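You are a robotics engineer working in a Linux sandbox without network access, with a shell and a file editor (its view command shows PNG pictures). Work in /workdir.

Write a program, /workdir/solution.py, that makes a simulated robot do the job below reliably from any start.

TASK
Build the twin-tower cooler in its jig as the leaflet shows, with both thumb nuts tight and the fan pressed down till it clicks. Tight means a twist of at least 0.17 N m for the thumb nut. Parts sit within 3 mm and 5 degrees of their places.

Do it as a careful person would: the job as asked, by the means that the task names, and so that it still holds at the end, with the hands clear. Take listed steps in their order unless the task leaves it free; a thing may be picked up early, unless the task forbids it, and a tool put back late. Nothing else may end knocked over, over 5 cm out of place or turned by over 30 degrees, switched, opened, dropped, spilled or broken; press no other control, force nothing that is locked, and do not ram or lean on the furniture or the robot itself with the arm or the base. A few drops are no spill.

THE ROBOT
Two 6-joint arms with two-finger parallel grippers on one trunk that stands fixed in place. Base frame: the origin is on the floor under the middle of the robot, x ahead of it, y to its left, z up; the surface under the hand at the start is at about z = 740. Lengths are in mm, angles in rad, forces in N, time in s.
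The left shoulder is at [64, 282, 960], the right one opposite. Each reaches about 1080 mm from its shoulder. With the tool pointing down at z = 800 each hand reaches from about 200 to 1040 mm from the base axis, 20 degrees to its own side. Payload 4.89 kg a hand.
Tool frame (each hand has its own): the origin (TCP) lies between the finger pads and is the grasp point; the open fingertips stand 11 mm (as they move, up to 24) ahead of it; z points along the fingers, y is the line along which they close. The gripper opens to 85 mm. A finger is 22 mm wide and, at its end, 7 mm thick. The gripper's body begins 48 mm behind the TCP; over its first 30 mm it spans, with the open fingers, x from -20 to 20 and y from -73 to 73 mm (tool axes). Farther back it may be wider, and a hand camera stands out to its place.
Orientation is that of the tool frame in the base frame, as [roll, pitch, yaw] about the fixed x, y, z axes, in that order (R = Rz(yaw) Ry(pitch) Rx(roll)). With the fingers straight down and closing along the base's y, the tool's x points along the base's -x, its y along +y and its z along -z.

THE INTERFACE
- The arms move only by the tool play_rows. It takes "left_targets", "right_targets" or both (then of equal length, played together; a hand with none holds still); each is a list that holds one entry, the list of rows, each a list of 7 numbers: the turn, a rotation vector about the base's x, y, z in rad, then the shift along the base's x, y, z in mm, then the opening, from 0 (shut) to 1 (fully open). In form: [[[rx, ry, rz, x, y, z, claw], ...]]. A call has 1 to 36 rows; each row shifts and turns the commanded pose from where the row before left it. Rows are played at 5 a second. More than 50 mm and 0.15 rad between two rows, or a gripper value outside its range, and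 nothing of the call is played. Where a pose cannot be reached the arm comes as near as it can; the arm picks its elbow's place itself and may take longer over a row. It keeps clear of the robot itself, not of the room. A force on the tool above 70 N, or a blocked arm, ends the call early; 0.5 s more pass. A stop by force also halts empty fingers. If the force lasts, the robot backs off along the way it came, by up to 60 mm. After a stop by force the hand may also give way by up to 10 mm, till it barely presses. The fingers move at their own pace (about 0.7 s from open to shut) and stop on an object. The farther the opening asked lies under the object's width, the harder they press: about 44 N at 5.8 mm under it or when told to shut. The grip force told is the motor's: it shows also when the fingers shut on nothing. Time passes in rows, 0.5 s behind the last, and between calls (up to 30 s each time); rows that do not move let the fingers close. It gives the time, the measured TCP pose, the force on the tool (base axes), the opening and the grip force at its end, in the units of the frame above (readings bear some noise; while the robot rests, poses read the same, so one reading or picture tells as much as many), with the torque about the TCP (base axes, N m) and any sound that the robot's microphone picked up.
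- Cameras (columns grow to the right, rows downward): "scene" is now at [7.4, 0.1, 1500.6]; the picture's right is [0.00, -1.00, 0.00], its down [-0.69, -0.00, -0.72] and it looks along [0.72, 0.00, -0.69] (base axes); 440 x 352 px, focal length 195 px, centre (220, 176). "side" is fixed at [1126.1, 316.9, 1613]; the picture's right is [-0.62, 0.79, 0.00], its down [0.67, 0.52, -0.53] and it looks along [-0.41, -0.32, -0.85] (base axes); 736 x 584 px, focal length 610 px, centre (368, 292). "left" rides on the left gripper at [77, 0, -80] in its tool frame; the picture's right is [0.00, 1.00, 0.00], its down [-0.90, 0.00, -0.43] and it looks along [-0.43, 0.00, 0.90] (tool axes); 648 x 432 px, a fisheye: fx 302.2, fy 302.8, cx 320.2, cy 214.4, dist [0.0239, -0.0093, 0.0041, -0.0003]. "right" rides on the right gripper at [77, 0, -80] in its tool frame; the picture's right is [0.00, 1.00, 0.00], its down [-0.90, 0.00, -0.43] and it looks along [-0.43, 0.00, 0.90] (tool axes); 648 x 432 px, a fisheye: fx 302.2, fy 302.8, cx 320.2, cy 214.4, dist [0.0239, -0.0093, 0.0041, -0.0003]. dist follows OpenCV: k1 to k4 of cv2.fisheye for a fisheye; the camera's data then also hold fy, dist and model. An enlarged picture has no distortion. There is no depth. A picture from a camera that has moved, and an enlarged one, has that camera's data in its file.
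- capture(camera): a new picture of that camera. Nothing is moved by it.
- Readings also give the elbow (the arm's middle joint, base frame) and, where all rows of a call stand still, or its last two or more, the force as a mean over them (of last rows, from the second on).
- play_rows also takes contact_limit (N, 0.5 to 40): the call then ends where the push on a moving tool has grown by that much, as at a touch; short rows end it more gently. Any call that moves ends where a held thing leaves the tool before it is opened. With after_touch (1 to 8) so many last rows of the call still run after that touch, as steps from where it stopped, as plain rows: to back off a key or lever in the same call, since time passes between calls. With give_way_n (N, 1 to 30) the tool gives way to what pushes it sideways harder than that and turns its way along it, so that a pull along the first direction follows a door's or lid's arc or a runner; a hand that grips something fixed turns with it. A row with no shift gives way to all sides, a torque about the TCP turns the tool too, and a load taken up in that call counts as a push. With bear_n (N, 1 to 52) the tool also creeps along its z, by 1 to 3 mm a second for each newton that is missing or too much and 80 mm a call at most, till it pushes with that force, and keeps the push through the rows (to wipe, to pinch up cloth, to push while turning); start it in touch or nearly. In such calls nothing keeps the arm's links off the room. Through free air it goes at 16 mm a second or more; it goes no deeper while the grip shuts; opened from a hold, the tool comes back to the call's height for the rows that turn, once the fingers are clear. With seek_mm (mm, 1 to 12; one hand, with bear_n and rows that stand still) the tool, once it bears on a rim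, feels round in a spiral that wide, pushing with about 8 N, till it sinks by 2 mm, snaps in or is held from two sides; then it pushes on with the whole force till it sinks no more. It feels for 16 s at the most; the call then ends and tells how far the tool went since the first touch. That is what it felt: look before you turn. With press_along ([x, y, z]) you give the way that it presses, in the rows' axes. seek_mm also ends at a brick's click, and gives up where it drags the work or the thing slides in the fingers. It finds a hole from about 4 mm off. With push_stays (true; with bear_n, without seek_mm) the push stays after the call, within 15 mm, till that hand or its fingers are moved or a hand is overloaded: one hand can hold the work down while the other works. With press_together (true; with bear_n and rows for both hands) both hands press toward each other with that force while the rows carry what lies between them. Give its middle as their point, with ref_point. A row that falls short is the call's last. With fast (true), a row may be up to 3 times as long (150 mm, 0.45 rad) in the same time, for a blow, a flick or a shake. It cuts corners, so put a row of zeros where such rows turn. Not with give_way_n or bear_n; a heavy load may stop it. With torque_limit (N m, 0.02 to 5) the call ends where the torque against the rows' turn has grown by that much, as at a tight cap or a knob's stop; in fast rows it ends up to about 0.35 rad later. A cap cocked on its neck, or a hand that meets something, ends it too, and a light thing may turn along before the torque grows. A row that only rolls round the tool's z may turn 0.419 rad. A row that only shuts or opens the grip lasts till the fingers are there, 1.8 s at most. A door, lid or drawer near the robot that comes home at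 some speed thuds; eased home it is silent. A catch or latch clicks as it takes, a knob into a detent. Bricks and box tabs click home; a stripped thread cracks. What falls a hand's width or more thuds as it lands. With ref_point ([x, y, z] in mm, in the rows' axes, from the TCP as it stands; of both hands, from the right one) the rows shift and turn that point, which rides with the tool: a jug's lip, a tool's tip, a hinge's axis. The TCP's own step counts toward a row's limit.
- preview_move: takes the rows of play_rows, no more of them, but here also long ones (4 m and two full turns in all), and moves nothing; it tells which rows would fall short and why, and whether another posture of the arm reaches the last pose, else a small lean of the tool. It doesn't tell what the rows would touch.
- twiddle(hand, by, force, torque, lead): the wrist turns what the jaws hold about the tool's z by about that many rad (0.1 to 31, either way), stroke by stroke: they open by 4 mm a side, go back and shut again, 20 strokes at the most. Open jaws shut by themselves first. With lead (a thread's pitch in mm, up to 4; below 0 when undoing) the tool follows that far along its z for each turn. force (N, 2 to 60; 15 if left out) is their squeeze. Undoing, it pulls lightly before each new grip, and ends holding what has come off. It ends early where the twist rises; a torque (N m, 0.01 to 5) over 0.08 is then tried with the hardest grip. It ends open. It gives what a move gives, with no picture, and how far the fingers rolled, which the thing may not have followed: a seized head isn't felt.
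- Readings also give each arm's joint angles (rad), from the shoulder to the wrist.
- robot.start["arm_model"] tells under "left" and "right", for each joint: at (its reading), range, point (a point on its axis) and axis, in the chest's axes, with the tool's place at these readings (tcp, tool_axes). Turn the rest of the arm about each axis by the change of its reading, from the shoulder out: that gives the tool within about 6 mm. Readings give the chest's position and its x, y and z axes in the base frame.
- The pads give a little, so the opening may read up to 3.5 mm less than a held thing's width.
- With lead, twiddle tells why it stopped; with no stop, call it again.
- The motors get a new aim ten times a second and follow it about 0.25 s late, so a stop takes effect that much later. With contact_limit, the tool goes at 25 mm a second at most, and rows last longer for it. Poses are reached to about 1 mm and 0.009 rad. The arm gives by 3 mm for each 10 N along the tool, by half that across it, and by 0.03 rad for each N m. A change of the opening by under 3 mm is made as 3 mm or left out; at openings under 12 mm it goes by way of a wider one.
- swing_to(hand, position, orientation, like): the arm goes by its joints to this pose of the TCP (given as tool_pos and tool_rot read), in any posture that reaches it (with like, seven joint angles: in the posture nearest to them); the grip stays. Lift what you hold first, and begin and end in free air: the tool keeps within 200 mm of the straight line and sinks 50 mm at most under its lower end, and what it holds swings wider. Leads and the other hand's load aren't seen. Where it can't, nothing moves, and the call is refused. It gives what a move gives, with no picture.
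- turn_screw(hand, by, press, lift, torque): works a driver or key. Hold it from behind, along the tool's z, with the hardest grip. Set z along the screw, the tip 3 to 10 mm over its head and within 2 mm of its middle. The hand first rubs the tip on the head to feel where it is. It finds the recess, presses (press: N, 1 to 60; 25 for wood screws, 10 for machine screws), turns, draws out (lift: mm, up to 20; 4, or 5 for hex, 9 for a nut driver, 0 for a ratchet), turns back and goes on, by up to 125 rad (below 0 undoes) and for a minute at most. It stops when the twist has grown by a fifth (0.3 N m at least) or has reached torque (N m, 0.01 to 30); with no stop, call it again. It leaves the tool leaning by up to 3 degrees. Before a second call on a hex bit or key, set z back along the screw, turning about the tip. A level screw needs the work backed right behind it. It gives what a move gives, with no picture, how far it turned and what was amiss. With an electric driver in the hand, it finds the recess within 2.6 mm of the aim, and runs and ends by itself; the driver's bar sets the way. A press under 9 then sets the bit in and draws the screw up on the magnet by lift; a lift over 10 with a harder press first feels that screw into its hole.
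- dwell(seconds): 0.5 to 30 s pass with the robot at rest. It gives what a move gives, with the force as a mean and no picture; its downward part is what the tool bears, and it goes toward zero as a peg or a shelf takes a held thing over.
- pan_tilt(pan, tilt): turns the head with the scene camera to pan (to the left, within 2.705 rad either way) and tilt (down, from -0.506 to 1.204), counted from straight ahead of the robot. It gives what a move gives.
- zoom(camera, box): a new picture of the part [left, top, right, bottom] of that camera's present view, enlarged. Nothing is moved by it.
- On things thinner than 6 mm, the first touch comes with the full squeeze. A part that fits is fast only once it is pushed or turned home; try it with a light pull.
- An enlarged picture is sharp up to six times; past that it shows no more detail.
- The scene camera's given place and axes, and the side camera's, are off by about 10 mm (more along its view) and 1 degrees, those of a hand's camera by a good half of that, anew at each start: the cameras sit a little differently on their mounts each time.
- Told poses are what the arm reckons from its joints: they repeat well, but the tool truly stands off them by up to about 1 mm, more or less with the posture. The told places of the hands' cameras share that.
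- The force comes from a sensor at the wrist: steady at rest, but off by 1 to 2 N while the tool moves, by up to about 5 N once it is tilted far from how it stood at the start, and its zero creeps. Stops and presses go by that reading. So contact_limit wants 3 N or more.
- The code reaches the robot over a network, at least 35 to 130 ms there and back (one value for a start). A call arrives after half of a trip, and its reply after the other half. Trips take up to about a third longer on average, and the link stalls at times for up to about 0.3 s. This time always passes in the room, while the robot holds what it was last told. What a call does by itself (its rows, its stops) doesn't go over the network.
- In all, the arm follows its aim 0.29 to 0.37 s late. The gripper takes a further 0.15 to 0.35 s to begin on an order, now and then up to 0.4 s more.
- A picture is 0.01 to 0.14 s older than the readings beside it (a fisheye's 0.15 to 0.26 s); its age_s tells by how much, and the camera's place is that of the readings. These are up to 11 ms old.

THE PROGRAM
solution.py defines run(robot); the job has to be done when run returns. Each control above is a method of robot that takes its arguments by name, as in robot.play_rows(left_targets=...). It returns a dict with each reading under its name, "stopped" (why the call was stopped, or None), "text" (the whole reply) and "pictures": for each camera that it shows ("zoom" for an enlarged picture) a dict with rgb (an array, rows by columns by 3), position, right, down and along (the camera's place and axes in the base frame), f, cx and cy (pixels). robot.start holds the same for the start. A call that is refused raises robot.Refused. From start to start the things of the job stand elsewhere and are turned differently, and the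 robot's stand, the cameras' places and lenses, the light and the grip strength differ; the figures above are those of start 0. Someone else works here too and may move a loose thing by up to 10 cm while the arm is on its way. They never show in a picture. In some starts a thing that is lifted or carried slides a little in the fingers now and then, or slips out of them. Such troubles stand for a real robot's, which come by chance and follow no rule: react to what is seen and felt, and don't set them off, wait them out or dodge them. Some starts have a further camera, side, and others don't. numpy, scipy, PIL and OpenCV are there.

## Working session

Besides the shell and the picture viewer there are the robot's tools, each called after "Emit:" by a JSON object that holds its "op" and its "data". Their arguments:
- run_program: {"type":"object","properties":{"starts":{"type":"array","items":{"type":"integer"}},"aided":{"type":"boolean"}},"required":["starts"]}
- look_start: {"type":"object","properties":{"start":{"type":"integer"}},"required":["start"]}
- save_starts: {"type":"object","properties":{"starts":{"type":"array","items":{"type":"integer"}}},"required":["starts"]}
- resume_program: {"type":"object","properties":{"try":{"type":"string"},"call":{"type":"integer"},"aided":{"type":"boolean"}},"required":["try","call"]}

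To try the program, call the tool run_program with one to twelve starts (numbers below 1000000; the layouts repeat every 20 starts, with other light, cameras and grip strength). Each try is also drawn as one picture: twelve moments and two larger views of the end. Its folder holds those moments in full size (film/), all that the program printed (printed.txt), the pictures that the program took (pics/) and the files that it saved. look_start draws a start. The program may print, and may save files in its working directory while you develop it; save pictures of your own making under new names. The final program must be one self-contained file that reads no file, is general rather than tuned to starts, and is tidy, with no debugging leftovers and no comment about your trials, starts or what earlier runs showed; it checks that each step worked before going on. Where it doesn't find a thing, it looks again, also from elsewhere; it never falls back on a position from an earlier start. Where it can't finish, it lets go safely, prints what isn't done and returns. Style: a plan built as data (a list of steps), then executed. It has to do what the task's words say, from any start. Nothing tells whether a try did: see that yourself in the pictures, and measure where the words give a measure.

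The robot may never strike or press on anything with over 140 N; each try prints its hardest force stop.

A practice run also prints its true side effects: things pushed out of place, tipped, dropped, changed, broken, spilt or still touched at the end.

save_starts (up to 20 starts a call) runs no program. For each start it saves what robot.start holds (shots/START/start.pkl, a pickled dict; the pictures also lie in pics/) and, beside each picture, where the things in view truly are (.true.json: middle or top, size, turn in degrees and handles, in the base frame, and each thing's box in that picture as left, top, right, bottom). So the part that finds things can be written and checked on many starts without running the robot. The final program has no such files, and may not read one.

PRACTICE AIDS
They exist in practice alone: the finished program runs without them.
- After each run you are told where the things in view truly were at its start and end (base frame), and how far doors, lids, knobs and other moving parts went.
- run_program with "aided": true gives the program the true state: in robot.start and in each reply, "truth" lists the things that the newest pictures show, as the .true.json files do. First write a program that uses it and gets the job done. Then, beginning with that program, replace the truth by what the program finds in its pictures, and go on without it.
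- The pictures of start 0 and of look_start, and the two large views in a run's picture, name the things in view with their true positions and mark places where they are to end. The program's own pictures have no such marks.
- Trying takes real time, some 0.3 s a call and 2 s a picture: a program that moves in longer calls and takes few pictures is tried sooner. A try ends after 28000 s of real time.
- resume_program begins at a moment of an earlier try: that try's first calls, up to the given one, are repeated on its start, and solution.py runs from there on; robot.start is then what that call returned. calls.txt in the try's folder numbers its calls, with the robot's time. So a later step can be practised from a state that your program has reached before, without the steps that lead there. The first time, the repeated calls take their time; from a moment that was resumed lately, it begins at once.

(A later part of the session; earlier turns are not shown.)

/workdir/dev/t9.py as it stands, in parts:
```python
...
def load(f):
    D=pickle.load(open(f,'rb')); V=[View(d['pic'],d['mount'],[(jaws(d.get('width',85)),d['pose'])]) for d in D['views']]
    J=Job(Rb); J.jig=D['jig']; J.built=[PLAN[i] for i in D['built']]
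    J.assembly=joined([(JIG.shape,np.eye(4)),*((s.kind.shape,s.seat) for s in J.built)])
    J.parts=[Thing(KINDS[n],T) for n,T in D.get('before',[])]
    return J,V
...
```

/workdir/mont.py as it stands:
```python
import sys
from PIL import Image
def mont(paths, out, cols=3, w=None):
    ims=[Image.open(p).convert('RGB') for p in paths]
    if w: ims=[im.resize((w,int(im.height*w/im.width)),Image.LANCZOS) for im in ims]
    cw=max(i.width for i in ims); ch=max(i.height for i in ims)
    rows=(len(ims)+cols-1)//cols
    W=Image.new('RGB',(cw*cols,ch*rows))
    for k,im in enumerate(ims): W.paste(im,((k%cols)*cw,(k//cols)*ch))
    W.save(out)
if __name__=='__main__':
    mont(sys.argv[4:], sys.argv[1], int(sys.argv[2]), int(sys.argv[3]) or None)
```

```bash
cd /workdir && grep -n "SETBACK\|stock \|^> mount\|plan " runs/018_start131/log.txt | cut -c1-330 | tail -40; ls runs/018_start131/*.jpg | tail -32
```

```text
55:  plan heat pipe left w8 from [717. 235. 843.] [ 0. -1.  9.] to [669.9   3.9 850.1] [ 0.  0. -0.] final=True 0.3s
75:> mount heat pipe
76:  plan heat pipe left w8 from [782. 245. 842.] [ 0. -1.  9.] to [691.9   3.9 850.1] [ 0.  0. -0.] final=True 0.1s
96:> mount clamp block
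97:  plan clamp block left w8 from [537.  69. 775.] [-0.  0. 87.] to [680.9  49.9 795.6] [-0.  0. 90.] final=True 0.7s
117:> mount thumb nut
118:  plan thumb nut left w23.6 from [640. 191. 773.] [-0.  0.  2.] to [647.9  49.9 803.3] [-0.  0. 90.] final=True 2.6s
160:> mount thumb nut
161:  plan thumb nut right w23.6 from [ 764. -105.  773.] [-0.  0.  7.] to [713.9  49.9 803.3] [-0.  0. 90.] final=True 4.7s
222:> mount fin pack
223:  plan fin pack left w50 from [552. -55. 768.] [  0.   0. -48.] to [680.9  95.9 821.1] [ 0.  0. -0.] final=True 0.5s
244:> mount fin pack
245:  plan fin pack right w50 from [ 685. -104.  767.] [-0.  0. 74.] to [680.9   3.9 821.1] [ 0.  0. -0.] final=True 0.3s
266:> mount fin pack
267:  plan fin pack right w50 from [ 755. -302.  768.] [  0.   0. -65.] to [680.9  95.9 851.1] [ 0.  0. -0.] final=True 0.3s
288:> mount fin pack
289:  plan fin pack right w50 from [ 665. -355.  768.] [  0.   0. -82.] to [680.9   3.9 851.1] [ 0.  0. -0.] final=True 0.2s
312:> mount tower cover
313:  plan tower cover left w50 from [ 464. -110.  766.] [-0.  0. 63.] to [680.9  95.9 880.1] [ 0.  0. -0.] final=True 0.5s
318:!! SETBACK the tower cover is not where it was
334:  stock aflet[966  17 873]t0 older[755 287 760]t0  rest[481 272 751]t0 fan[504 300 774]t90 cover[ 591 -239  747]t0 cover[ 525 -183  747]t0 MISSING [] 3s
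335:> mount tower cover
336:  plan tower cover left w50 from [ 525. -183.  767.] [-0.  0. 68.] to [680.9  95.9 880.1] [ 0.  0. -0.] final=True 0.8s
348:!! SETBACK the left arm did not get there (stopped in row 9 (left hand): the held thing left the tool; the commanded pose is now the measured one)
364:  stock aflet[966  17 873]t0 older[754 287 760]t0  rest[481 272 751]t0 fan[504 300 774]t90 cover[ 591 -239  748]t0 cover[ 549 -113  747]t0 MISSING [] 3s
365:> mount tower cover
366:  plan tower cover left w50 from [ 549. -113.  766.] [-0.  0. 56.] to [680.9  95.9 880.1] [ 0.  0. -0.] final=True 0.6s
419:!! SETBACK the tower cover does not go in
440:  stock aflet[966  17 873]t0 older[755 287 760]t0  rest[481 272 750]t0 fan[504 300 774]t90 cover[ 591 -239  748]t0 cover[ 547 -113  747]t0 MISSING [] 1s
441:> mount tower cover
442:  plan tower cover left w50 from [ 547. -113.  766.] [-0.  0. 56.] to [680.9  95.9 880.1] [ 0.  0. -0.] final=True 0.5s
495:!! SETBACK the tower cover does not go in
516:  stock aflet[967  17 873]t0 older[755 287 760]t0  rest[481 272 751]t0 fan[504 300 774]t90 cover[ 591 -239  748]t0 cover[ 547 -112  747]t0 MISSING [] 2s
517:> mount tower cover
518:  plan tower cover left w50 from [ 547. -112.  766.] [-0.  0. 56.] to [680.9  95.9 880.1] [ 0.  0. -0.] final=True 0.4s
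571:!! SETBACK the tower cover does not go in
592:  stock aflet[966  17 874]t0 older[754 287 760]t0  rest[481 272 751]t0 fan[504 300 774]t90 cover[ 591 -239  748]t0 cover[ 546 -110  747]t0 MISSING [] 1s
593:> mount tower cover
594:  plan tower cover left w50 from [ 546. -110.  766.] [-0.  0. 56.] to [680.9  95.9 880.1] [ 0.  0. -0.] final=True 0.4s
606:!! SETBACK the left arm did not get there (stopped in row 5 (left hand): the held thing left the tool; the commanded pose is now the measured one)
runs/018_start131/v031_inspect_fin_pack.jpg
runs/018_start131/v032_pick_fin_pack.jpg
runs/018_start131/v033_line_up_fin_pack.jpg
runs/018_start131/v034_inspect_fin_pack.jpg
runs/018_start131/v035_pick_fin_pack.jpg
runs/018_start131/v036_line_up_fin_pack.jpg
runs/018_start131/v037_line_up_fin_pack.jpg
runs/018_start131/v038_inspect_fin_pack.jpg
runs/018_start131/v039_pick_tower_cover.jpg
runs/018_start131/v041_pick_tower_cover.jpg
runs/018_start131/v043_pick_tower_cover.jpg
runs/018_start131/v044_line_up_tower_cover.jpg
runs/018_start131/v045_line_up_tower_cover.jpg
runs/018_start131/v046_line_up_tower_cover.jpg
runs/018_start131/v047_line_up_tower_cover.jpg
runs/018_start131/v048_line_up_tower_cover.jpg
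runs/018_start131/v049_line_up_tower_cover.jpg
runs/018_start131/v051_pick_tower_cover.jpg
runs/018_start131/v052_line_up_tower_cover.jpg
runs/018_start131/v053_line_up_tower_cover.jpg
runs/018_start131/v054_line_up_tower_cover.jpg
runs/018_start131/v055_line_up_tower_cover.jpg
runs/018_start131/v056_line_up_tower_cover.jpg
runs/018_start131/v057_line_up_tower_cover.jpg
runs/018_start131/v059_pick_tower_cover.jpg
runs/018_start131/v060_line_up_tower_cover.jpg
runs/018_start131/v061_line_up_tower_cover.jpg
runs/018_start131/v062_line_up_tower_cover.jpg
runs/018_start131/v063_line_up_tower_cover.jpg
runs/018_start131/v064_line_up_tower_cover.jpg
runs/018_start131/v065_line_up_tower_cover.jpg
runs/018_start131/v067_pick_tower_cover.jpg
```

```bash
cd /workdir && grep -n "SETBACK\|stock \|^> mount\|plan " runs/018_start140/log.txt | cut -c1-420 | tail -30; ls runs/018_start140/; grep -n "SETBACK\|stock \|^> mount\|plan " runs/018_start136/log.txt | cut -c1-420 | head -30
```

```text
52:  plan grooved base left w72 from [645. -44. 768.] [-0.  0. 88.] to [830.1  49.8 777.7] [-0.  0. 90.] final=True 0.7s
74:> mount heat pipe
75:  plan heat pipe left w8 from [858. 318. 842.] [-0. -1.  0.] to [819.1  95.8 850.1] [ 0.  0. -0.] final=True 0.4s
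79:!! SETBACK the heat pipe is not where it was
95:  stock aflet[1123   47  874]t0 older[896 284 760]t0  rest[717 168 752]t0  pipe[919 281 801]t1 fan[678 310 758]t90 cover[ 777 -223  748]t0 cover[ 858 -346  748]t0  pack[965 -12 756]t0  pack[ 988 -231  755]t0  pack[ 866 -122  755]t0  pack[ 653 -182  755]t0 block[655  47 750]t0 b nut[ 641 -259  751]t0 b nut[ 643 -363  751]t0 MISSING ['heat pipe'] 8s
111:  stock aflet[1123   47  874]t0 older[896 284 760]t0  rest[717 168 752]t0  pipe[919 281 800]t1 fan[677 310 759]t90 cover[ 858 -346  748]t0 cover[ 777 -223  748]t0  pack[ 866 -122  756]t0  pack[965 -12 756]t0  pack[ 653 -182  755]t0  pack[ 988 -231  755]t0 block[655  48 750]t0 b nut[ 641 -259  751]t0 b nut[ 642 -363  751]t0 MISSING ['heat pipe'] 9s
112:> mount heat pipe
113:  plan heat pipe left w8 from [926. 326. 841.] [ 0.  1. -8.] to [819.1  95.8 850.1] [ 0.  0. -0.] final=True 0.1s
133:> mount heat pipe
134:!! SETBACK no heat pipe is to be seen
150:  stock aflet[1123   47  875]t0 older[896 284 760]t0  rest[717 168 752]t0 fan[677 310 759]t90 cover[ 858 -346  748]t0 cover[ 777 -223  748]t0  pack[965 -12 756]t0  pack[ 988 -231  755]t0  pack[ 867 -122  755]t0  pack[ 653 -182  755]t0 block[654  47 750]t0 b nut[ 641 -259  751]t0 b nut[ 643 -363  751]t0 MISSING ['heat pipe'] 4s
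166:  stock aflet[1122   47  875]t0 older[896 284 760]t0  rest[717 168 752]t0 fan[677 310 759]t90 cover[ 858 -346  747]t0 cover[ 777 -223  747]t0  pack[965 -12 756]t0  pack[ 866 -122  756]t0  pack[ 652 -182  756]t0  pack[ 988 -231  755]t0 block[655  48 750]t0 b nut[ 641 -259  751]t0 b nut[ 642 -363  751]t0 MISSING ['heat pipe'] 6s
167:> mount heat pipe
168:!! SETBACK no heat pipe is to be seen
183:  stock aflet[1122   47  875]t0 older[896 284 760]t0  rest[717 168 752]t0 fan[677 311 759]t90 cover[ 858 -346  748]t0 cover[ 777 -223  748]t0  pack[965 -12 756]t0  pack[ 988 -231  755]t0  pack[ 866 -122  755]t0  pack[ 653 -182  755]t0 block[655  48 750]t0 b nut[ 641 -259  751]t0 b nut[ 643 -363  751]t0 MISSING ['heat pipe'] 3s
199:  stock aflet[1122   47  875]t0 older[896 284 760]t0  rest[717 168 752]t0 fan[677 310 759]t90 cover[ 858 -346  748]t0 cover[ 777 -223  747]t0  pack[965 -12 756]t0  pack[ 866 -122  756]t0  pack[ 653 -182  755]t0  pack[ 987 -231  755]t0 block[655  48 750]t0 b nut[ 641 -259  751]t0 b nut[ 642 -363  751]t0 MISSING ['heat pipe'] 9s
200:> mount heat pipe
201:!! SETBACK no heat pipe is to be seen
216:  stock aflet[1122   47  875]t0 older[896 284 761]t0  rest[717 168 752]t0 fan[677 310 759]t90 cover[ 858 -346  748]t0 cover[ 777 -223  747]t0  pack[965 -12 756]t0  pack[ 988 -231  755]t0  pack[ 867 -122  755]t0  pack[ 653 -183  755]t0 block[655  47 750]t0 b nut[ 641 -259  751]t0 b nut[ 643 -363  751]t0 MISSING ['heat pipe'] 4s
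232:  stock aflet[1122   47  875]t0 older[896 284 760]t0  rest[717 168 752]t0 fan[677 310 759]t90 cover[ 858 -346  748]t0 cover[ 777 -223  747]t0  pack[965 -12 756]t0  pack[ 866 -122  755]t0  pack[ 653 -182  755]t0  pack[ 987 -231  755]t0 block[655  48 750]t0 b nut[ 641 -259  751]t0 b nut[ 642 -363  751]t0 MISSING ['heat pipe'] 5s
233:> mount heat pipe
234:!! SETBACK no heat pipe is to be seen
249:  stock aflet[1122   47  875]t0 older[896 284 760]t0  rest[717 168 752]t0 fan[677 310 759]t90 cover[ 777 -223  747]t0 cover[ 858 -346  748]t0  pack[ 988 -231  755]t0  pack[965 -12 756]t0  pack[ 867 -122  755]t0  pack[ 653 -182  755]t0 block[655  47 750]t0 b nut[ 641 -259  751]t0 b nut[ 643 -363  751]t0 MISSING ['heat pipe'] 4s
265:  stock aflet[1122   47  875]t0 older[896 284 760]t0  rest[717 168 752]t0 fan[677 310 759]t90 cover[ 858 -346  748]t0 cover[ 777 -223  747]t0  pack[ 866 -122  756]t0  pack[965 -12 756]t0  pack[ 653 -182  755]t0  pack[ 988 -231  755]t0 block[655  48 750]t0 b nut[ 641 -259  751]t0 b nut[ 642 -363  751]t0 MISSING ['heat pipe'] 6s
266:> mount heat pipe
267:!! SETBACK no heat pipe is to be seen
282:  stock aflet[1122   47  875]t0 older[896 284 760]t0  rest[717 168 752]t0 fan[677 310 759]t90 cover[ 858 -346  748]t0 cover[ 777 -223  748]t0  pack[965 -12 756]t0  pack[ 988 -231  755]t0  pack[ 867 -122  755]t0  pack[ 653 -182  755]t0 block[654  48 750]t0 b nut[ 641 -259  751]t0 b nut[ 642 -363  752]t0 MISSING ['heat pipe'] 3s
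298:  stock aflet[1122   47  875]t0 older[896 284 760]t0  rest[717 168 752]t0 fan[677 310 759]t90 cover[ 858 -346  748]t0 cover[ 777 -223  747]t0  pack[ 866 -122  755]t0  pack[965 -12 756]t0  pack[ 653 -182  755]t0  pack[ 988 -231  755]t0 block[655  48 750]t0 b nut[ 641 -259  751]t0 b nut[ 642 -363  751]t0 MISSING ['heat pipe'] 5s
299:> mount heat pipe
300:!! SETBACK no heat pipe is to be seen
cal.pkl
calls.txt
film
film.png
loc002.pkl
loc003.pkl
loc004.pkl
loc005.pkl
loc006.pkl
loc007.pkl
loc010.pkl
loc011.pkl
loc012.pkl
log.txt
pics
printed.txt
solution.py
stock001.pkl
stock008.pkl
stock009.pkl
stock013.pkl
stock014.pkl
stock015.pkl
stock016.pkl
stock017.pkl
stock018.pkl
stock019.pkl
stock020.pkl
stock021.pkl
stock022.pkl
v002_pick_fan.jpg
v003_line_up_fan.jpg
v004_pick_grooved_base.jpg
v005_line_up_grooved_base.jpg
v006_inspect_grooved_base.jpg
v007_pick_heat_pipe.jpg
v010_pick_heat_pipe.jpg
v011_line_up_heat_pipe.jpg
v012_inspect_heat_pipe.jpg
32:  stock aflet[1140   27  873]t0 older[874 246 761]t0  rest[710 215 753]t0  pipe[895 247 802]t1  pipe[830 244 797]t1 fan[876  -7 773]t89 cover[ 633 -272  747]t0 cover[ 958 -156  746]t0  pack[953 -62 755]t0  pack[ 935 -332  755]t0  pack[ 726 -324  754]t0  pack[ 779 -172  755]t0 block[ 694 -158  750]t0  base[662  47 754]t0 b nut[ 744 -254  751]t0 b nut[ 616 -107  751]t0 MISSING [] 142s
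33:> mount grooved base
35:  plan fan right w60 from [876. -10. 780.] [ 10.  12. -87.] to [668.  -52.5 765.6] [ 0. 15.  0.] final=True 0.7s
53:  plan grooved base left w72 from [662.  47. 767.] [-0.  0. 62.] to [830.2   0.1 777.7] [  0.   0. -90.] final=True 0.5s
74:> mount heat pipe
75:  plan heat pipe left w8 from [827. 290. 838.] [-0. -1.  3.] to [819.2  46.1 850.1] [-0.  0.  0.] final=True 0.3s
97:> mount heat pipe
98:  plan heat pipe left w8 from [892. 293. 842.] [-0. -1.  3.] to [841.2  46.1 850.1] [-0.  0.  0.] final=True 0.1s
121:> mount clamp block
122:  plan clamp block right w8 from [ 694. -158.  775.] [-0.  0. 36.] to [830.2   0.1 795.6] [  0.   0. -90.] final=True 1.0s
146:> mount thumb nut
147:  plan thumb nut left w23.6 from [ 616. -107.  773.] [ 0.  0. -0.] to [797.2   0.1 803.3] [  0.   0. -90.] final=True 2.4s
190:> mount thumb nut
191:  plan thumb nut right w23.6 from [ 741. -256.  773.] [  4. -15.  31.] to [860.3  -2.9 802.7] [  6. -14.  45.] final=True 0.9s
213:!! SETBACK the jig is out of reach
230:  stock aflet[1139   27  873]t0 older[874 246 759]t0  rest[710 215 752]t0 cover[ 633 -272  747]t0 cover[ 958 -156  747]t0  pack[952 -62 755]t0  pack[ 934 -332  755]t0  pack[ 780 -172  755]t0  pack[ 701 -370  755]t0 fan[666 -52 758]t90 MISSING [] 11s
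232:!! SETBACK the jig is out of reach
248:  stock aflet[1139   27  874]t0 older[874 246 760]t0  rest[710 215 752]t0 cover[ 633 -272  747]t0 cover[ 958 -156  747]t0  pack[952 -62 755]t0  pack[ 934 -332  755]t0  pack[ 701 -370  755]t0  pack[ 780 -172  755]t0 fan[666 -52 758]t90 MISSING [] 4s
250:!! SETBACK the jig is out of reach
266:  stock aflet[1139   27  874]t0 older[874 246 761]t0  rest[710 215 752]t0 fan[666 -53 757]t90 cover[ 633 -272  747]t0 cover[ 958 -156  746]t0  pack[953 -62 755]t0  pack[ 934 -332  756]t0  pack[ 701 -370  755]t0  pack[ 779 -172  755]t0 MISSING [] 2s
268:!! SETBACK the jig is out of reach
284:  stock aflet[1139   27  874]t0 older[874 246 760]t0  rest[710 215 752]t0 fan[666 -52 757]t90 cover[ 633 -272  747]t0 cover[ 958 -156  747]t0  pack[953 -62 755]t0  pack[ 934 -332  756]t0  pack[ 701 -370  756]t0  pack[ 779 -172  754]t0 MISSING [] 2s
286:!! SETBACK the jig is out of reach
302:  stock aflet[1139   27  874]t0 older[874 246 760]t0  rest[710 215 753]t0 cover[ 633 -272  747]t0 cover[ 958 -156  746]t0  pack[953 -62 755]t0  pack[ 934 -332  756]t0  pack[ 701 -370  756]t0  pack[ 780 -172  754]t0 fan[666 -52 757]t90 MISSING [] 10s
304:!! SETBACK the jig is out of reach
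```

```bash
cd /workdir && python dev/mont.py m.png 4 420 runs/018_start131/v041* runs/018_start131/v043* runs/018_start131/v044* runs/018_start131/v051* runs/018_start131/v067* runs/018_start140/v007* runs/018_start140/v010* runs/018_start140/v011*
```

```text
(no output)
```

View /workdir/m.png

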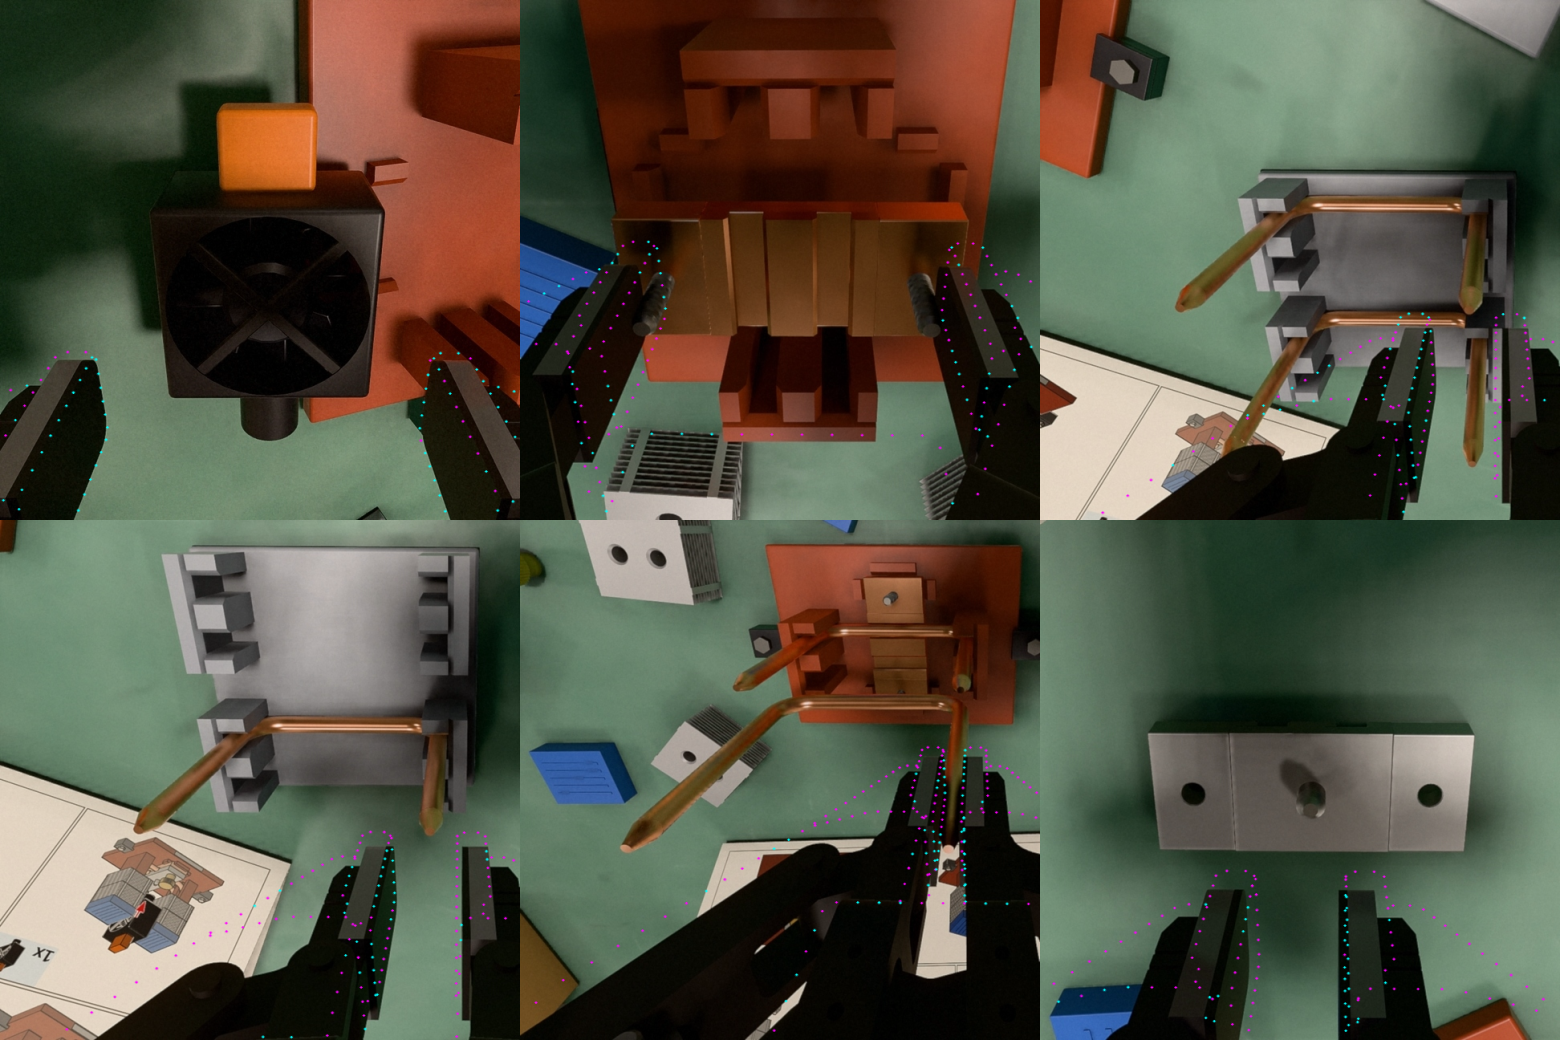

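```bash
cd /workdir && python mont.py m.png 4 400 runs/018_start131/v041* runs/018_start131/v043* runs/018_start131/v044* runs/018_start131/v051* runs/018_start131/v067* runs/018_start140/v007* runs/018_start140/v010* runs/018_start140/v011*
```

```text
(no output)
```

View /workdir/m.png

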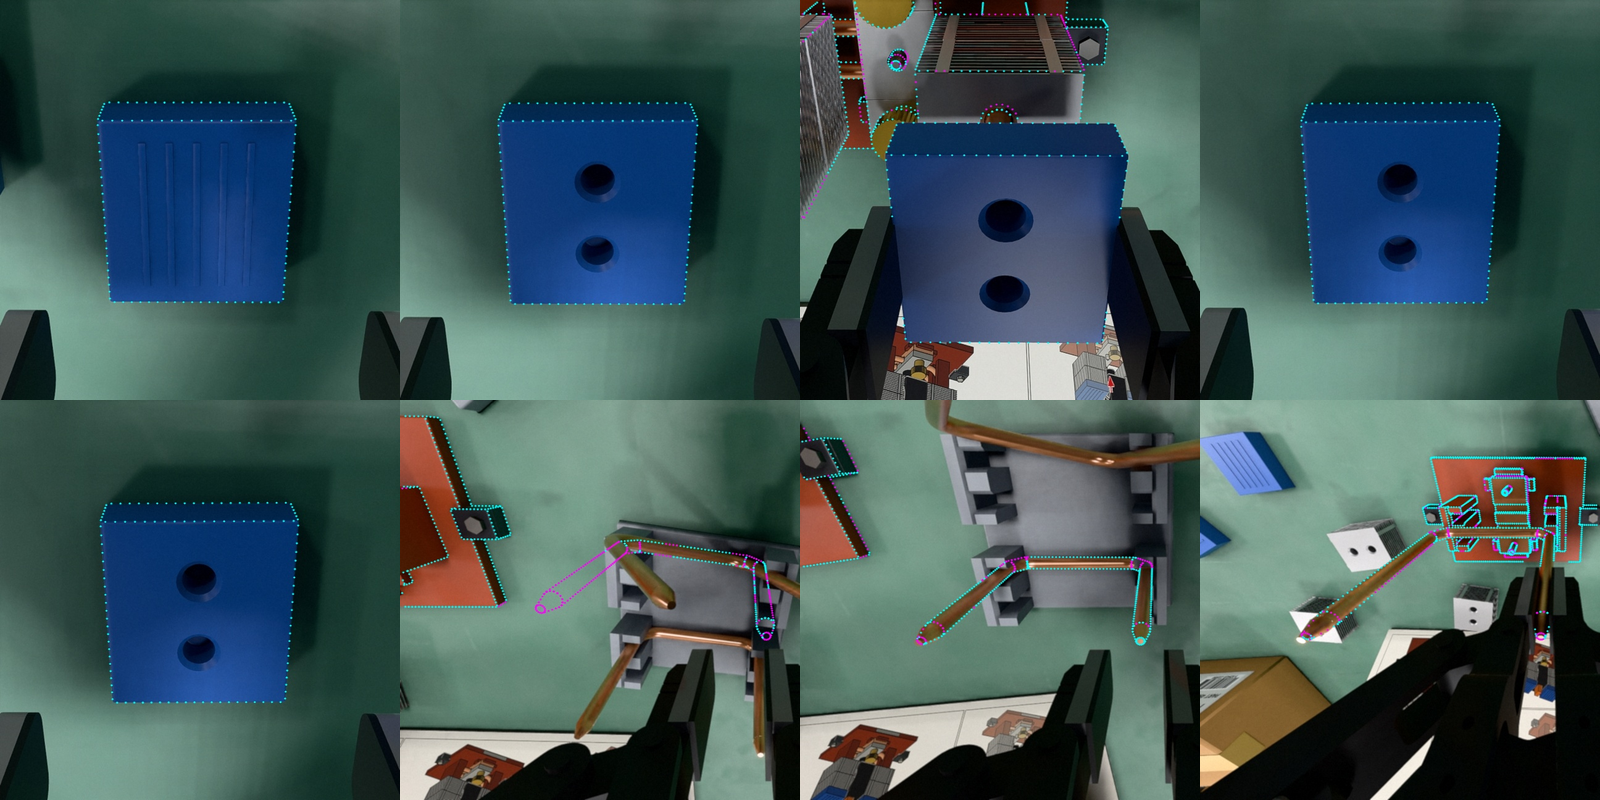

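```bash
cd /workdir && for f in runs/01[5-8]*/log.txt; do grep -q "held thing left" $f && { echo "== $f"; grep -B4 -A1 "^  \[.*held thing left" $f | cut -c1-200; }; done; grep -c . runs/018*/log.txt; grep -h "SETBACK" runs/01[78]*/log.txt | cut -c1-70 | sort | uniq -c
```

```text
== runs/016_start121/log.txt
  [968.2] l play n=1  -> [ 739.4 -173.3  767.1] [ 0.2 -1.7  2.1] F[0.6 0.5 0.3] M0.02 w50.0 g36.2  
  [969.4] l play n=2  -> [ 739.4 -173.3  767.1] [ 0.2 -1.7  2.1] F[ 0.3  0.5 -0.3] M0.02 w50.0 g36.0  
  [970.8] l play n=3 {'contact_limit': 15} -> [ 739.2 -173.4  781.8] [ 0.2 -1.7  2.1] F[ 0.4 -0.2 -1.4] M0.0 w50.0 g36.6  
> insert fin pack
  [972.6] l play n=17  -> [ 738.7 -170.6  915.6] [ 0.2 -1.8  2.1] F[ 0.4  0.1 -0.2] M0.01 w40.7 g0.0 stopped in row 5 (left hand): the held thing left the tool; the commanded pose is now the  
!! SETBACK the left arm did not get there (stopped in row 5 (left hand): the held thing left the tool; the commanded pose is now the measured one)
== runs/017_start121/log.txt
  [267.7] l play n=2 {'contact_limit': 8.0} -> [688.5 102.8 851.5] [ 0.1 -1.9  0.3] F[-0.3 -0.3  5.7] M0.04 w8.0 g45.6  
  [272.9] l play n=22 {'contact_limit': 8.0} -> [688.8 103.3 912.1] [-0.1 -1.9  0.2] F[ 0.3  0.3 -1.6] M-0.01 w8.0 g45.6  
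!! SETBACK the heat pipe does not go in
> recover
  [275.8] l play n=15  -> [641.2 374.3 962.5] [-0.4 -0.7 -8.2] F[ 0.2  0.1 -0.4] M0.01 w0.0 g36.6 stopped in row 12 (left hand): the held thing left the tool; the commanded pose is now the {'heard': '
!! SETBACK the left arm did not get there (stopped in row 12 (left hand): the held thing left the tool; the commanded pose is now the measured one)
== runs/018_start131/log.txt
  [802.6] l play n=1  -> [ 525.9 -182.5  766.7] [ 0.   0.3 67.8] F[ 0.4 -0.6 -0.4] M0.04 w49.9 g42.2  
  [803.6] l play n=2  -> [ 525.9 -182.5  766.7] [ 0.   0.3 67.8] F[ 0.3 -0.6 -0.1] M0.03 w49.9 g42.5  
  [804.9] l play n=3 {'contact_limit': 15} -> [ 526.  -182.6  782.1] [ 0.   0.3 67.8] F[ 0.6 -0.6 -0.7] M0.01 w49.9 g41.6  
> insert tower cover
  [807.2] l play n=16  -> [599.8 -50.1 932.2] [-0.3  0.1 35.4] F[ 0.  -1.1 -0.1] M0.04 w42.1 g0.1 stopped in row 9 (left hand): the held thing left the tool; the commanded pose is now the  {'heard': '
!! SETBACK the left arm did not get there (stopped in row 9 (left hand): the held thing left the tool; the commanded pose is now the measured one)
--
  [1228.9] l play n=1  -> [ 545.9 -109.2  766.1] [-0.2 -0.4 56.2] F[-0.5  0.2 -0.5] M0.01 w49.9 g42.0  
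  [1229.9] l play n=2  -> [ 545.9 -109.2  766.1] [-0.2 -0.4 56.2] F[-0.2  0.3 -0.6] M0.02 w49.9 g41.8  
  [1231.2] l play n=3 {'contact_limit': 15} -> [ 546.1 -109.2  781.5] [-0.2 -0.4 56.2] F[ 1.1 -0.1 -0.8] M0.0 w49.9 g42.0  
> insert tower cover
  [1232.7] l play n=15  -> [555.3 -95.1 931. ] [-0.6 -0.  52.7] F[ 0.5  0.7 -0.5] M0.0 w42.1 g0.2 stopped in row 5 (left hand): the held thing left the tool; the commanded pose is now the  {'heard': '
!! SETBACK the left arm did not get there (stopped in row 5 (left hand): the held thing left the tool; the commanded pose is now the measured one)
== runs/018_start133/log.txt
!! SETBACK the fingers missed the clamp block
> recover
  [231.5] l play n=1  -> [518.4  14.4 777.2] [  0.1  -0.  -31.8] F[-0.7  1.2  2.6] M0.01 w0.0 g36.8  
  [232.7] l play n=2  -> [518.4  14.4 777.2] [  0.1  -0.  -31.8] F[-0.5  1.3  2.3] M0.0 w0.0 g36.9  
  [233.8] l play n=9 {'contact_limit': 20} -> [518.2  14.5 788.9] [  0.1  -0.1 -31.8] F[-0.3  0.7 -1.2] M0.0 w0.0 g37.5 stopped in row 4 (left hand): the held thing left the tool; the commanded pose i
> survey
--
!! SETBACK the fingers missed the clamp block
> recover
  [282.3] l play n=1  -> [517.3  13.2 777. ] [  0.4   0.1 -31.4] F[-0.6  0.7  5. ] M0.01 w0.0 g36.6  
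  [283.4] l play n=2  -> [517.3  13.2 777. ] [  0.4   0.1 -31.4] F[-0.6  0.7  5.2] M0.0 w0.0 g36.7  
  [284.5] l play n=9 {'contact_limit': 20} -> [517.2  13.4 787.7] [  0.4   0.1 -31.4] F[-0.4  0.1 -1.1] M0.0 w0.0 g38.2 stopped in row 4 (left hand): the held thing left the tool; the commanded pose i
> survey
--
!! SETBACK the fingers missed the clamp block
> recover
  [387.1] l play n=1  -> [516.3  11.7 777.2] [ -0.1  -0.1 -31.5] F[-0.7  0.5  5.9] M0.01 w0.0 g36.6  
  [388.2] l play n=2  -> [516.3  11.7 777.2] [ -0.1  -0.1 -31.5] F[-0.7  0.5  5.8] M0.02 w0.0 g37.0  
  [389.4] l play n=9 {'contact_limit': 20} -> [516.1  12.  787.6] [ -0.1  -0.1 -31.5] F[ 0.5 -0.2 -1. ] M0.0 w0.0 g33.6 stopped in row 4 (left hand): the held thing left the tool; the commanded pose i
> survey
--
!! SETBACK the fingers missed the clamp block
> recover
  [437.8] l play n=1  -> [515.6   9.7 777.3] [  0.4  -0.2 -31.6] F[-0.9  0.6  4.8] M0.02 w0.0 g36.5  
  [438.9] l play n=2  -> [515.6   9.7 777.3] [  0.4  -0.2 -31.6] F[-1.   0.8  4.6] M0.02 w0.0 g36.7  
  [440.1] l play n=9 {'contact_limit': 20} -> [515.2   9.8 787.8] [  0.4  -0.2 -31.6] F[ 0.2 -0.2 -0.4] M0.01 w0.0 g37.6 stopped in row 4 (left hand): the held thing left the tool; the commanded pose 
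> survey
--
!! SETBACK the fingers missed the clamp block
> recover
  [487.7] l play n=1  -> [515.5   8.3 777.1] [  0.2  -0.1 -31.6] F[-0.3  0.4  4.3] M0.01 w0.0 g36.5  
  [488.9] l play n=2  -> [515.5   8.3 777.1] [  0.2  -0.1 -31.6] F[-0.2  0.4  4.4] M0.02 w0.0 g36.6  
  [490.0] l play n=8 {'contact_limit': 20} -> [515.2   8.3 789.9] [  0.2  -0.1 -31.6] F[ 0.1 -0.3 -0.8] M0.01 w0.0 g38.0 stopped in row 3 (left hand): the held thing left the tool; the commanded pose 
  [494.4] l play n=18  -> [ 449.5  480.2 1099.7] [ 0.3  0.1 -0. ] F[-0.1 -0.3 -0.6] M0.01 w0.0 g37.9  
== runs/018_start135/log.txt
  [184.1] l play n=1  -> [533.1 104.5 775.1] [ -0.1   0.1 -72.6] F[0.4 0.2 0.3] M-0.01 w8.1 g38.9  
  [185.1] l play n=2  -> [533.1 104.5 775.1] [ -0.1   0.1 -72.6] F[ 0.6 -0.4  0.3] M-0.01 w8.1 g39.0  
  [186.4] l play n=3 {'contact_limit': 15} -> [532.6 104.3 789.8] [ -0.1   0.1 -72.6] F[ 0.5 -0.8 -1.2] M-0.03 w8.1 g38.5  
> insert clamp block
  [188.8] l play n=30  -> [556.4 103.8 940.1] [ -0.1   0.  -52.8] F[-0.1 -0.3 -0.3] M-0.01 w0.0 g31.4 stopped in row 7 (left hand): the held thing left the tool; the commanded pose is now the  {'heard
!! SETBACK the left arm did not get there (stopped in row 7 (left hand): the held thing left the tool; the commanded pose is now the measured one)
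--
  [862.2] l play n=1  -> [654.8 -76.6 766.1] [-0.3 -0.3 32.9] F[-0.1 -0.4  0.9] M0.0 w50.1 g30.5  
  [863.2] l play n=2  -> [654.8 -76.6 766.1] [-0.3 -0.3 32.9] F[ 0.4 -0.3  1. ] M0.0 w50.1 g30.9  
  [864.5] l play n=3 {'contact_limit': 15} -> [654.5 -76.4 781.1] [-0.3 -0.2 32.9] F[ 0.3 -0.2 -0.1] M-0.02 w50.1 g30.9  
> insert tower cover
  [866.1] l play n=13  -> [664.4 -47.6 931.5] [-0.3 -0.3 28.4] F[-0.5 -0.4  0.5] M0.0 w41.1 g0.0 stopped in row 5 (left hand): the held thing left the tool; the commanded pose is now the  {'heard': 't
!! SETBACK the left arm did not get there (stopped in row 5 (left hand): the held thing left the tool; the commanded pose is now the measured one)
== runs/018_start139/log.txt
  [694.0] l play n=1  -> [ 478.9 -146.9  767.5] [ 0.  -0.2  8.3] F[0.6 0.2 0.7] M-0.01 w50.0 g40.2  
  [695.1] l play n=2  -> [ 478.9 -146.9  767.5] [ 0.  -0.2  8.3] F[0.4 0.1 0.7] M0.0 w50.0 g39.6  
  [696.5] l play n=3 {'contact_limit': 15} -> [ 478.9 -146.5  782.6] [ 0.  -0.2  8.3] F[ 1.1 -0.4 -0.1] M-0.04 w50.0 g40.3  
> insert fin pack
  [698.4] l play n=17  -> [509.5 -94.4 917.9] [-0.4  0.2  7.2] F[ 0.5 -0.9  0.7] M-0.02 w42.3 g0.2 stopped in row 6 (left hand): the held thing left the tool; the commanded pose is now the  {'heard': 
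!! SETBACK the left arm did not get there (stopped in row 6 (left hand): the held thing left the tool; the commanded pose is now the measured one)
--
  [886.8] r play n=1  -> [ 617.1 -297.9  767. ] [ 0.1  0.5 83.6] F[0.9 0.5 0.9] M-0.01 w50.0 g40.6  
  [888.0] r play n=2  -> [ 617.1 -297.9  767. ] [ 0.1  0.5 83.6] F[1.4 0.6 1.2] M-0.01 w50.0 g40.4  
  [889.4] r play n=3 {'contact_limit': 15} -> [ 616.9 -297.6  781.7] [ 0.1  0.5 83.6] F[0.5 0.4 0.4] M-0.02 w50.0 g40.2  
> insert tower cover
  [892.3] r play n=18  -> [655.7 -49.8 931.3] [-0.4  0.4 32.4] F[ 1.8 -0.1  1. ] M-0.01 w42.0 g0.2 stopped in row 11 (right hand): the held thing left the tool; the commanded pose is now th {'heard': 
!! SETBACK the right arm did not get there (stopped in row 11 (right hand): the held thing left the tool; the commanded pose is now the measured one)
== runs/018_start144/log.txt
  [166.9] l play n=1  -> [866.  282.3 842.5] [ 0.4 -0.6  5.3] F[-0.4  0.   0.8] M0.02 w7.9 g51.2  
  [168.0] l play n=2  -> [866.  282.2 842.5] [ 0.3 -0.6  5.3] F[-0.5  0.1  0.9] M0.0 w7.9 g50.6  
  [170.4] l play n=9 {'contact_limit': 15} -> [865.8 282.1 886.9] [ 0.4 -0.6  5.3] F[-0.3 -0.1 -0.4] M-0.03 w7.9 g50.8  
> insert heat pipe
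  [172.6] l play n=13  -> [847.1 103.5 976.9] [ 0.1 -0.2  1.6] F[-0.1 -0.6  0.2] M-0.02 w0.0 g41.1 stopped in row 8 (left hand): the held thing left the tool; the commanded pose is now the  {'heard': 
!! SETBACK the left arm did not get there (stopped in row 8 (left hand): the held thing left the tool; the commanded pose is now the measured one)
runs/018_start130/log.txt:409
runs/018_start131/log.txt:611
runs/018_start132/log.txt:407
runs/018_start133/log.txt:271
runs/018_start134/log.txt:389
runs/018_start135/log.txt:567
runs/018_start136/log.txt:308
runs/018_start137/log.txt:454
runs/018_start138/log.txt:447
runs/018_start139/log.txt:471
runs/018_start140/log.txt:304
runs/018_start144/log.txt:215
      1 !! SETBACK no fan is to be seen
      6 !! SETBACK no heat pipe is to be seen
      1 !! SETBACK the clamp block cannot be gripped
      1 !! SETBACK the clamp block is not where it was
      2 !! SETBACK the fan is not seen in its seat
      8 !! SETBACK the fan is not where it was
      2 !! SETBACK the fin pack is not where it was
      5 !! SETBACK the fingers missed the clamp block
      1 !! SETBACK the fingers missed the fan
      1 !! SETBACK the fingers missed the fin pack
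      1 !! SETBACK the fingers missed the tower cover
      9 !! SETBACK the heat pipe cannot be gripped
      1 !! SETBACK the heat pipe does not go in
      1 !! SETBACK the heat pipe is not where it was
      6 !! SETBACK the jig is out of reach
      1 !! SETBACK the left arm did not get there (stopped in row 12 (left han
      2 !! SETBACK the left arm did not get there (stopped in row 5 (left hand
      1 !! SETBACK the left arm did not get there (stopped in row 6 (left hand
      1 !! SETBACK the left arm did not get there (stopped in row 7 (left hand
      1 !! SETBACK the left arm did not get there (stopped in row 8 (left hand
      1 !! SETBACK the left arm did not get there (stopped in row 9 (left hand
      6 !! SETBACK the right arm did not get there (None)
      1 !! SETBACK the right arm did not get there (stopped in row 11 (right h
      1 !! SETBACK the thumb nut is not where it was
      3 !! SETBACK the tower cover does not go in
      1 !! SETBACK the tower cover is not where it was
```

```bash
cd /workdir && cat dev/t9.py dev/t7.py; python - <<'E'
import pickle
s=pickle.load(open('shots/0/start.pkl','rb'))
print(s['arm_model']['left'])
E
```

```text
# replay of a stock pickle: t9.py FILE [view numbers]
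exec(open('/workdir/dev/sv.py').read())
exec(''.join(open(f'/workdir/src/{n}.py').read() for n in ('e_arm','f_plan','g_job')))
class Rb: start=pickle.load(open('/workdir/shots/0/start.pkl','rb'))
def desc(T): s=stance(T); return f'{s[3:].round().astype(int)} tilt{np.degrees(np.arccos(-T[2,2])):.0f} yaw{np.degrees(s[2]):.0f}'
KINDS={k.name:k for k in (JIG,BASE,PIPE,CLAMP,NUT,PACK,COVER,FAN,HOLDER,REST,LEAFLET)}
def load(f):
    D=pickle.load(open(f,'rb')); V=[View(d['pic'],d['mount'],[(jaws(d.get('width',85)),d['pose'])]) for d in D['views']]
    J=Job(Rb); J.jig=D['jig']; J.built=[PLAN[i] for i in D['built']]
    J.assembly=joined([(JIG.shape,np.eye(4)),*((s.kind.shape,s.seat) for s in J.built)])
    J.parts=[Thing(KINDS[n],T) for n,T in D.get('before',[])]
    return J,V
def stock(J): return ' '.join(f'{t.kind.name[-5:]}{apply(t.pose,t.kind.shape.middle).round().astype(int)}t{np.degrees(np.arccos(t.pose[2,2].clip(-1,1))):.0f}'.replace('  ',' ').replace('[ ','[') for t in J.fixtures+J.parts)
def draw(J,v):
    im=None
    for t in J.fixtures+J.parts: im=overlay(t.kind.shape,t.pose,v,im=im)
    return im
if __name__=='__main__':
    J,V=load(sys.argv[1]); t=time.time(); miss=J.take_stock(V); print(stock(J),[k.name for k in miss],round(time.time()-t))
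    if sys.argv[2:]: save([draw(J,V[int(i)]) for i in sys.argv[2:]],2,w=800)
exec(open('/workdir/dev/sv.py').read())
exec(''.join(open(f'/workdir/src/{n}.py').read() for n in ('e_arm','f_plan','g_job')))
class Rb: start=pickle.load(open('/workdir/shots/0/start.pkl','rb'))
def desc(T): s=stance(T); return f'{s[3:].round().astype(int)} tilt{np.degrees(np.arccos(-T[2,2])):.0f} yaw{np.degrees(s[2]):.0f}'
for s in map(int,sys.argv[1:]):
    V,jig=calibrated(s); J=Job(Rb); J.jig=jig; print('start',s,J.take_stock(V))
    def pick(part,grip): J.load=Load(part,grip,None); print(f'  {part.kind.name[-5:]} {grip.arm.side[0]} w{grip.width} {desc(part.pose@grip.pose)}',end='')
    def down(goal): J.load.part.pose=goal; print(f' -> STOP {desc(goal@J.load.grip.pose)} up{goal[2,2]:.0f}',end='')
    def ins(step,goal): J.load.part.pose=goal; print(f' -> {desc(goal@J.load.grip.pose)}',end='')
    J.pick,J.set_down,J.insert,J.inspect=pick,down,ins,lambda step,T:T
    for st in PLAN:
        if st.action is Job.mount:
            t=time.time()
            try: J.mount(st)
            except Setback as e: print('SETBACK',e); J.built.append(st)
            print(f' {time.time()-t:.1f}s')
{'at': [-0.03159, 0.3077, 0.0, 1.38562, 1.69349, 1.5701, -0.03194], 'range': [[-2.96706, 2.96706], [-1.65806, 1.95477], [0.0, 0.0], [0.03491, 2.86234], [-1.15192, 4.76475], [-2.96706, 2.96706], [-3.05433, 3.05433]], 'point': [[60.0, 420.0, 0.0], [64.4, 282.1, 0.0], [64.4, 282.1, 0.0], [188.8, 417.1, 405.0], [577.7, 429.3, 357.2], [581.7, 302.4, 357.2], [681.7, 305.5, 257.2]], 'axis': [[0.0, 0.0, -1.0], [-0.0315, 0.9995, 0.0], [0.0, 0.0, 0.0], [-0.0315, 0.9995, 0.0], [0.0315, -0.9995, 0.0], [0.9995, 0.0315, 0.0002], [-0.0003, 0.0007, 1.0]], 'slides': [False, False, False, False, False, False, False], 'tcp': [681.7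, 305.4, 115.2], 'tool_axes': [[-1.0, 0.0003, -0.0003], [0.0003, 1.0, -0.0007], [0.0003, -0.0007, -1.0]]}
```

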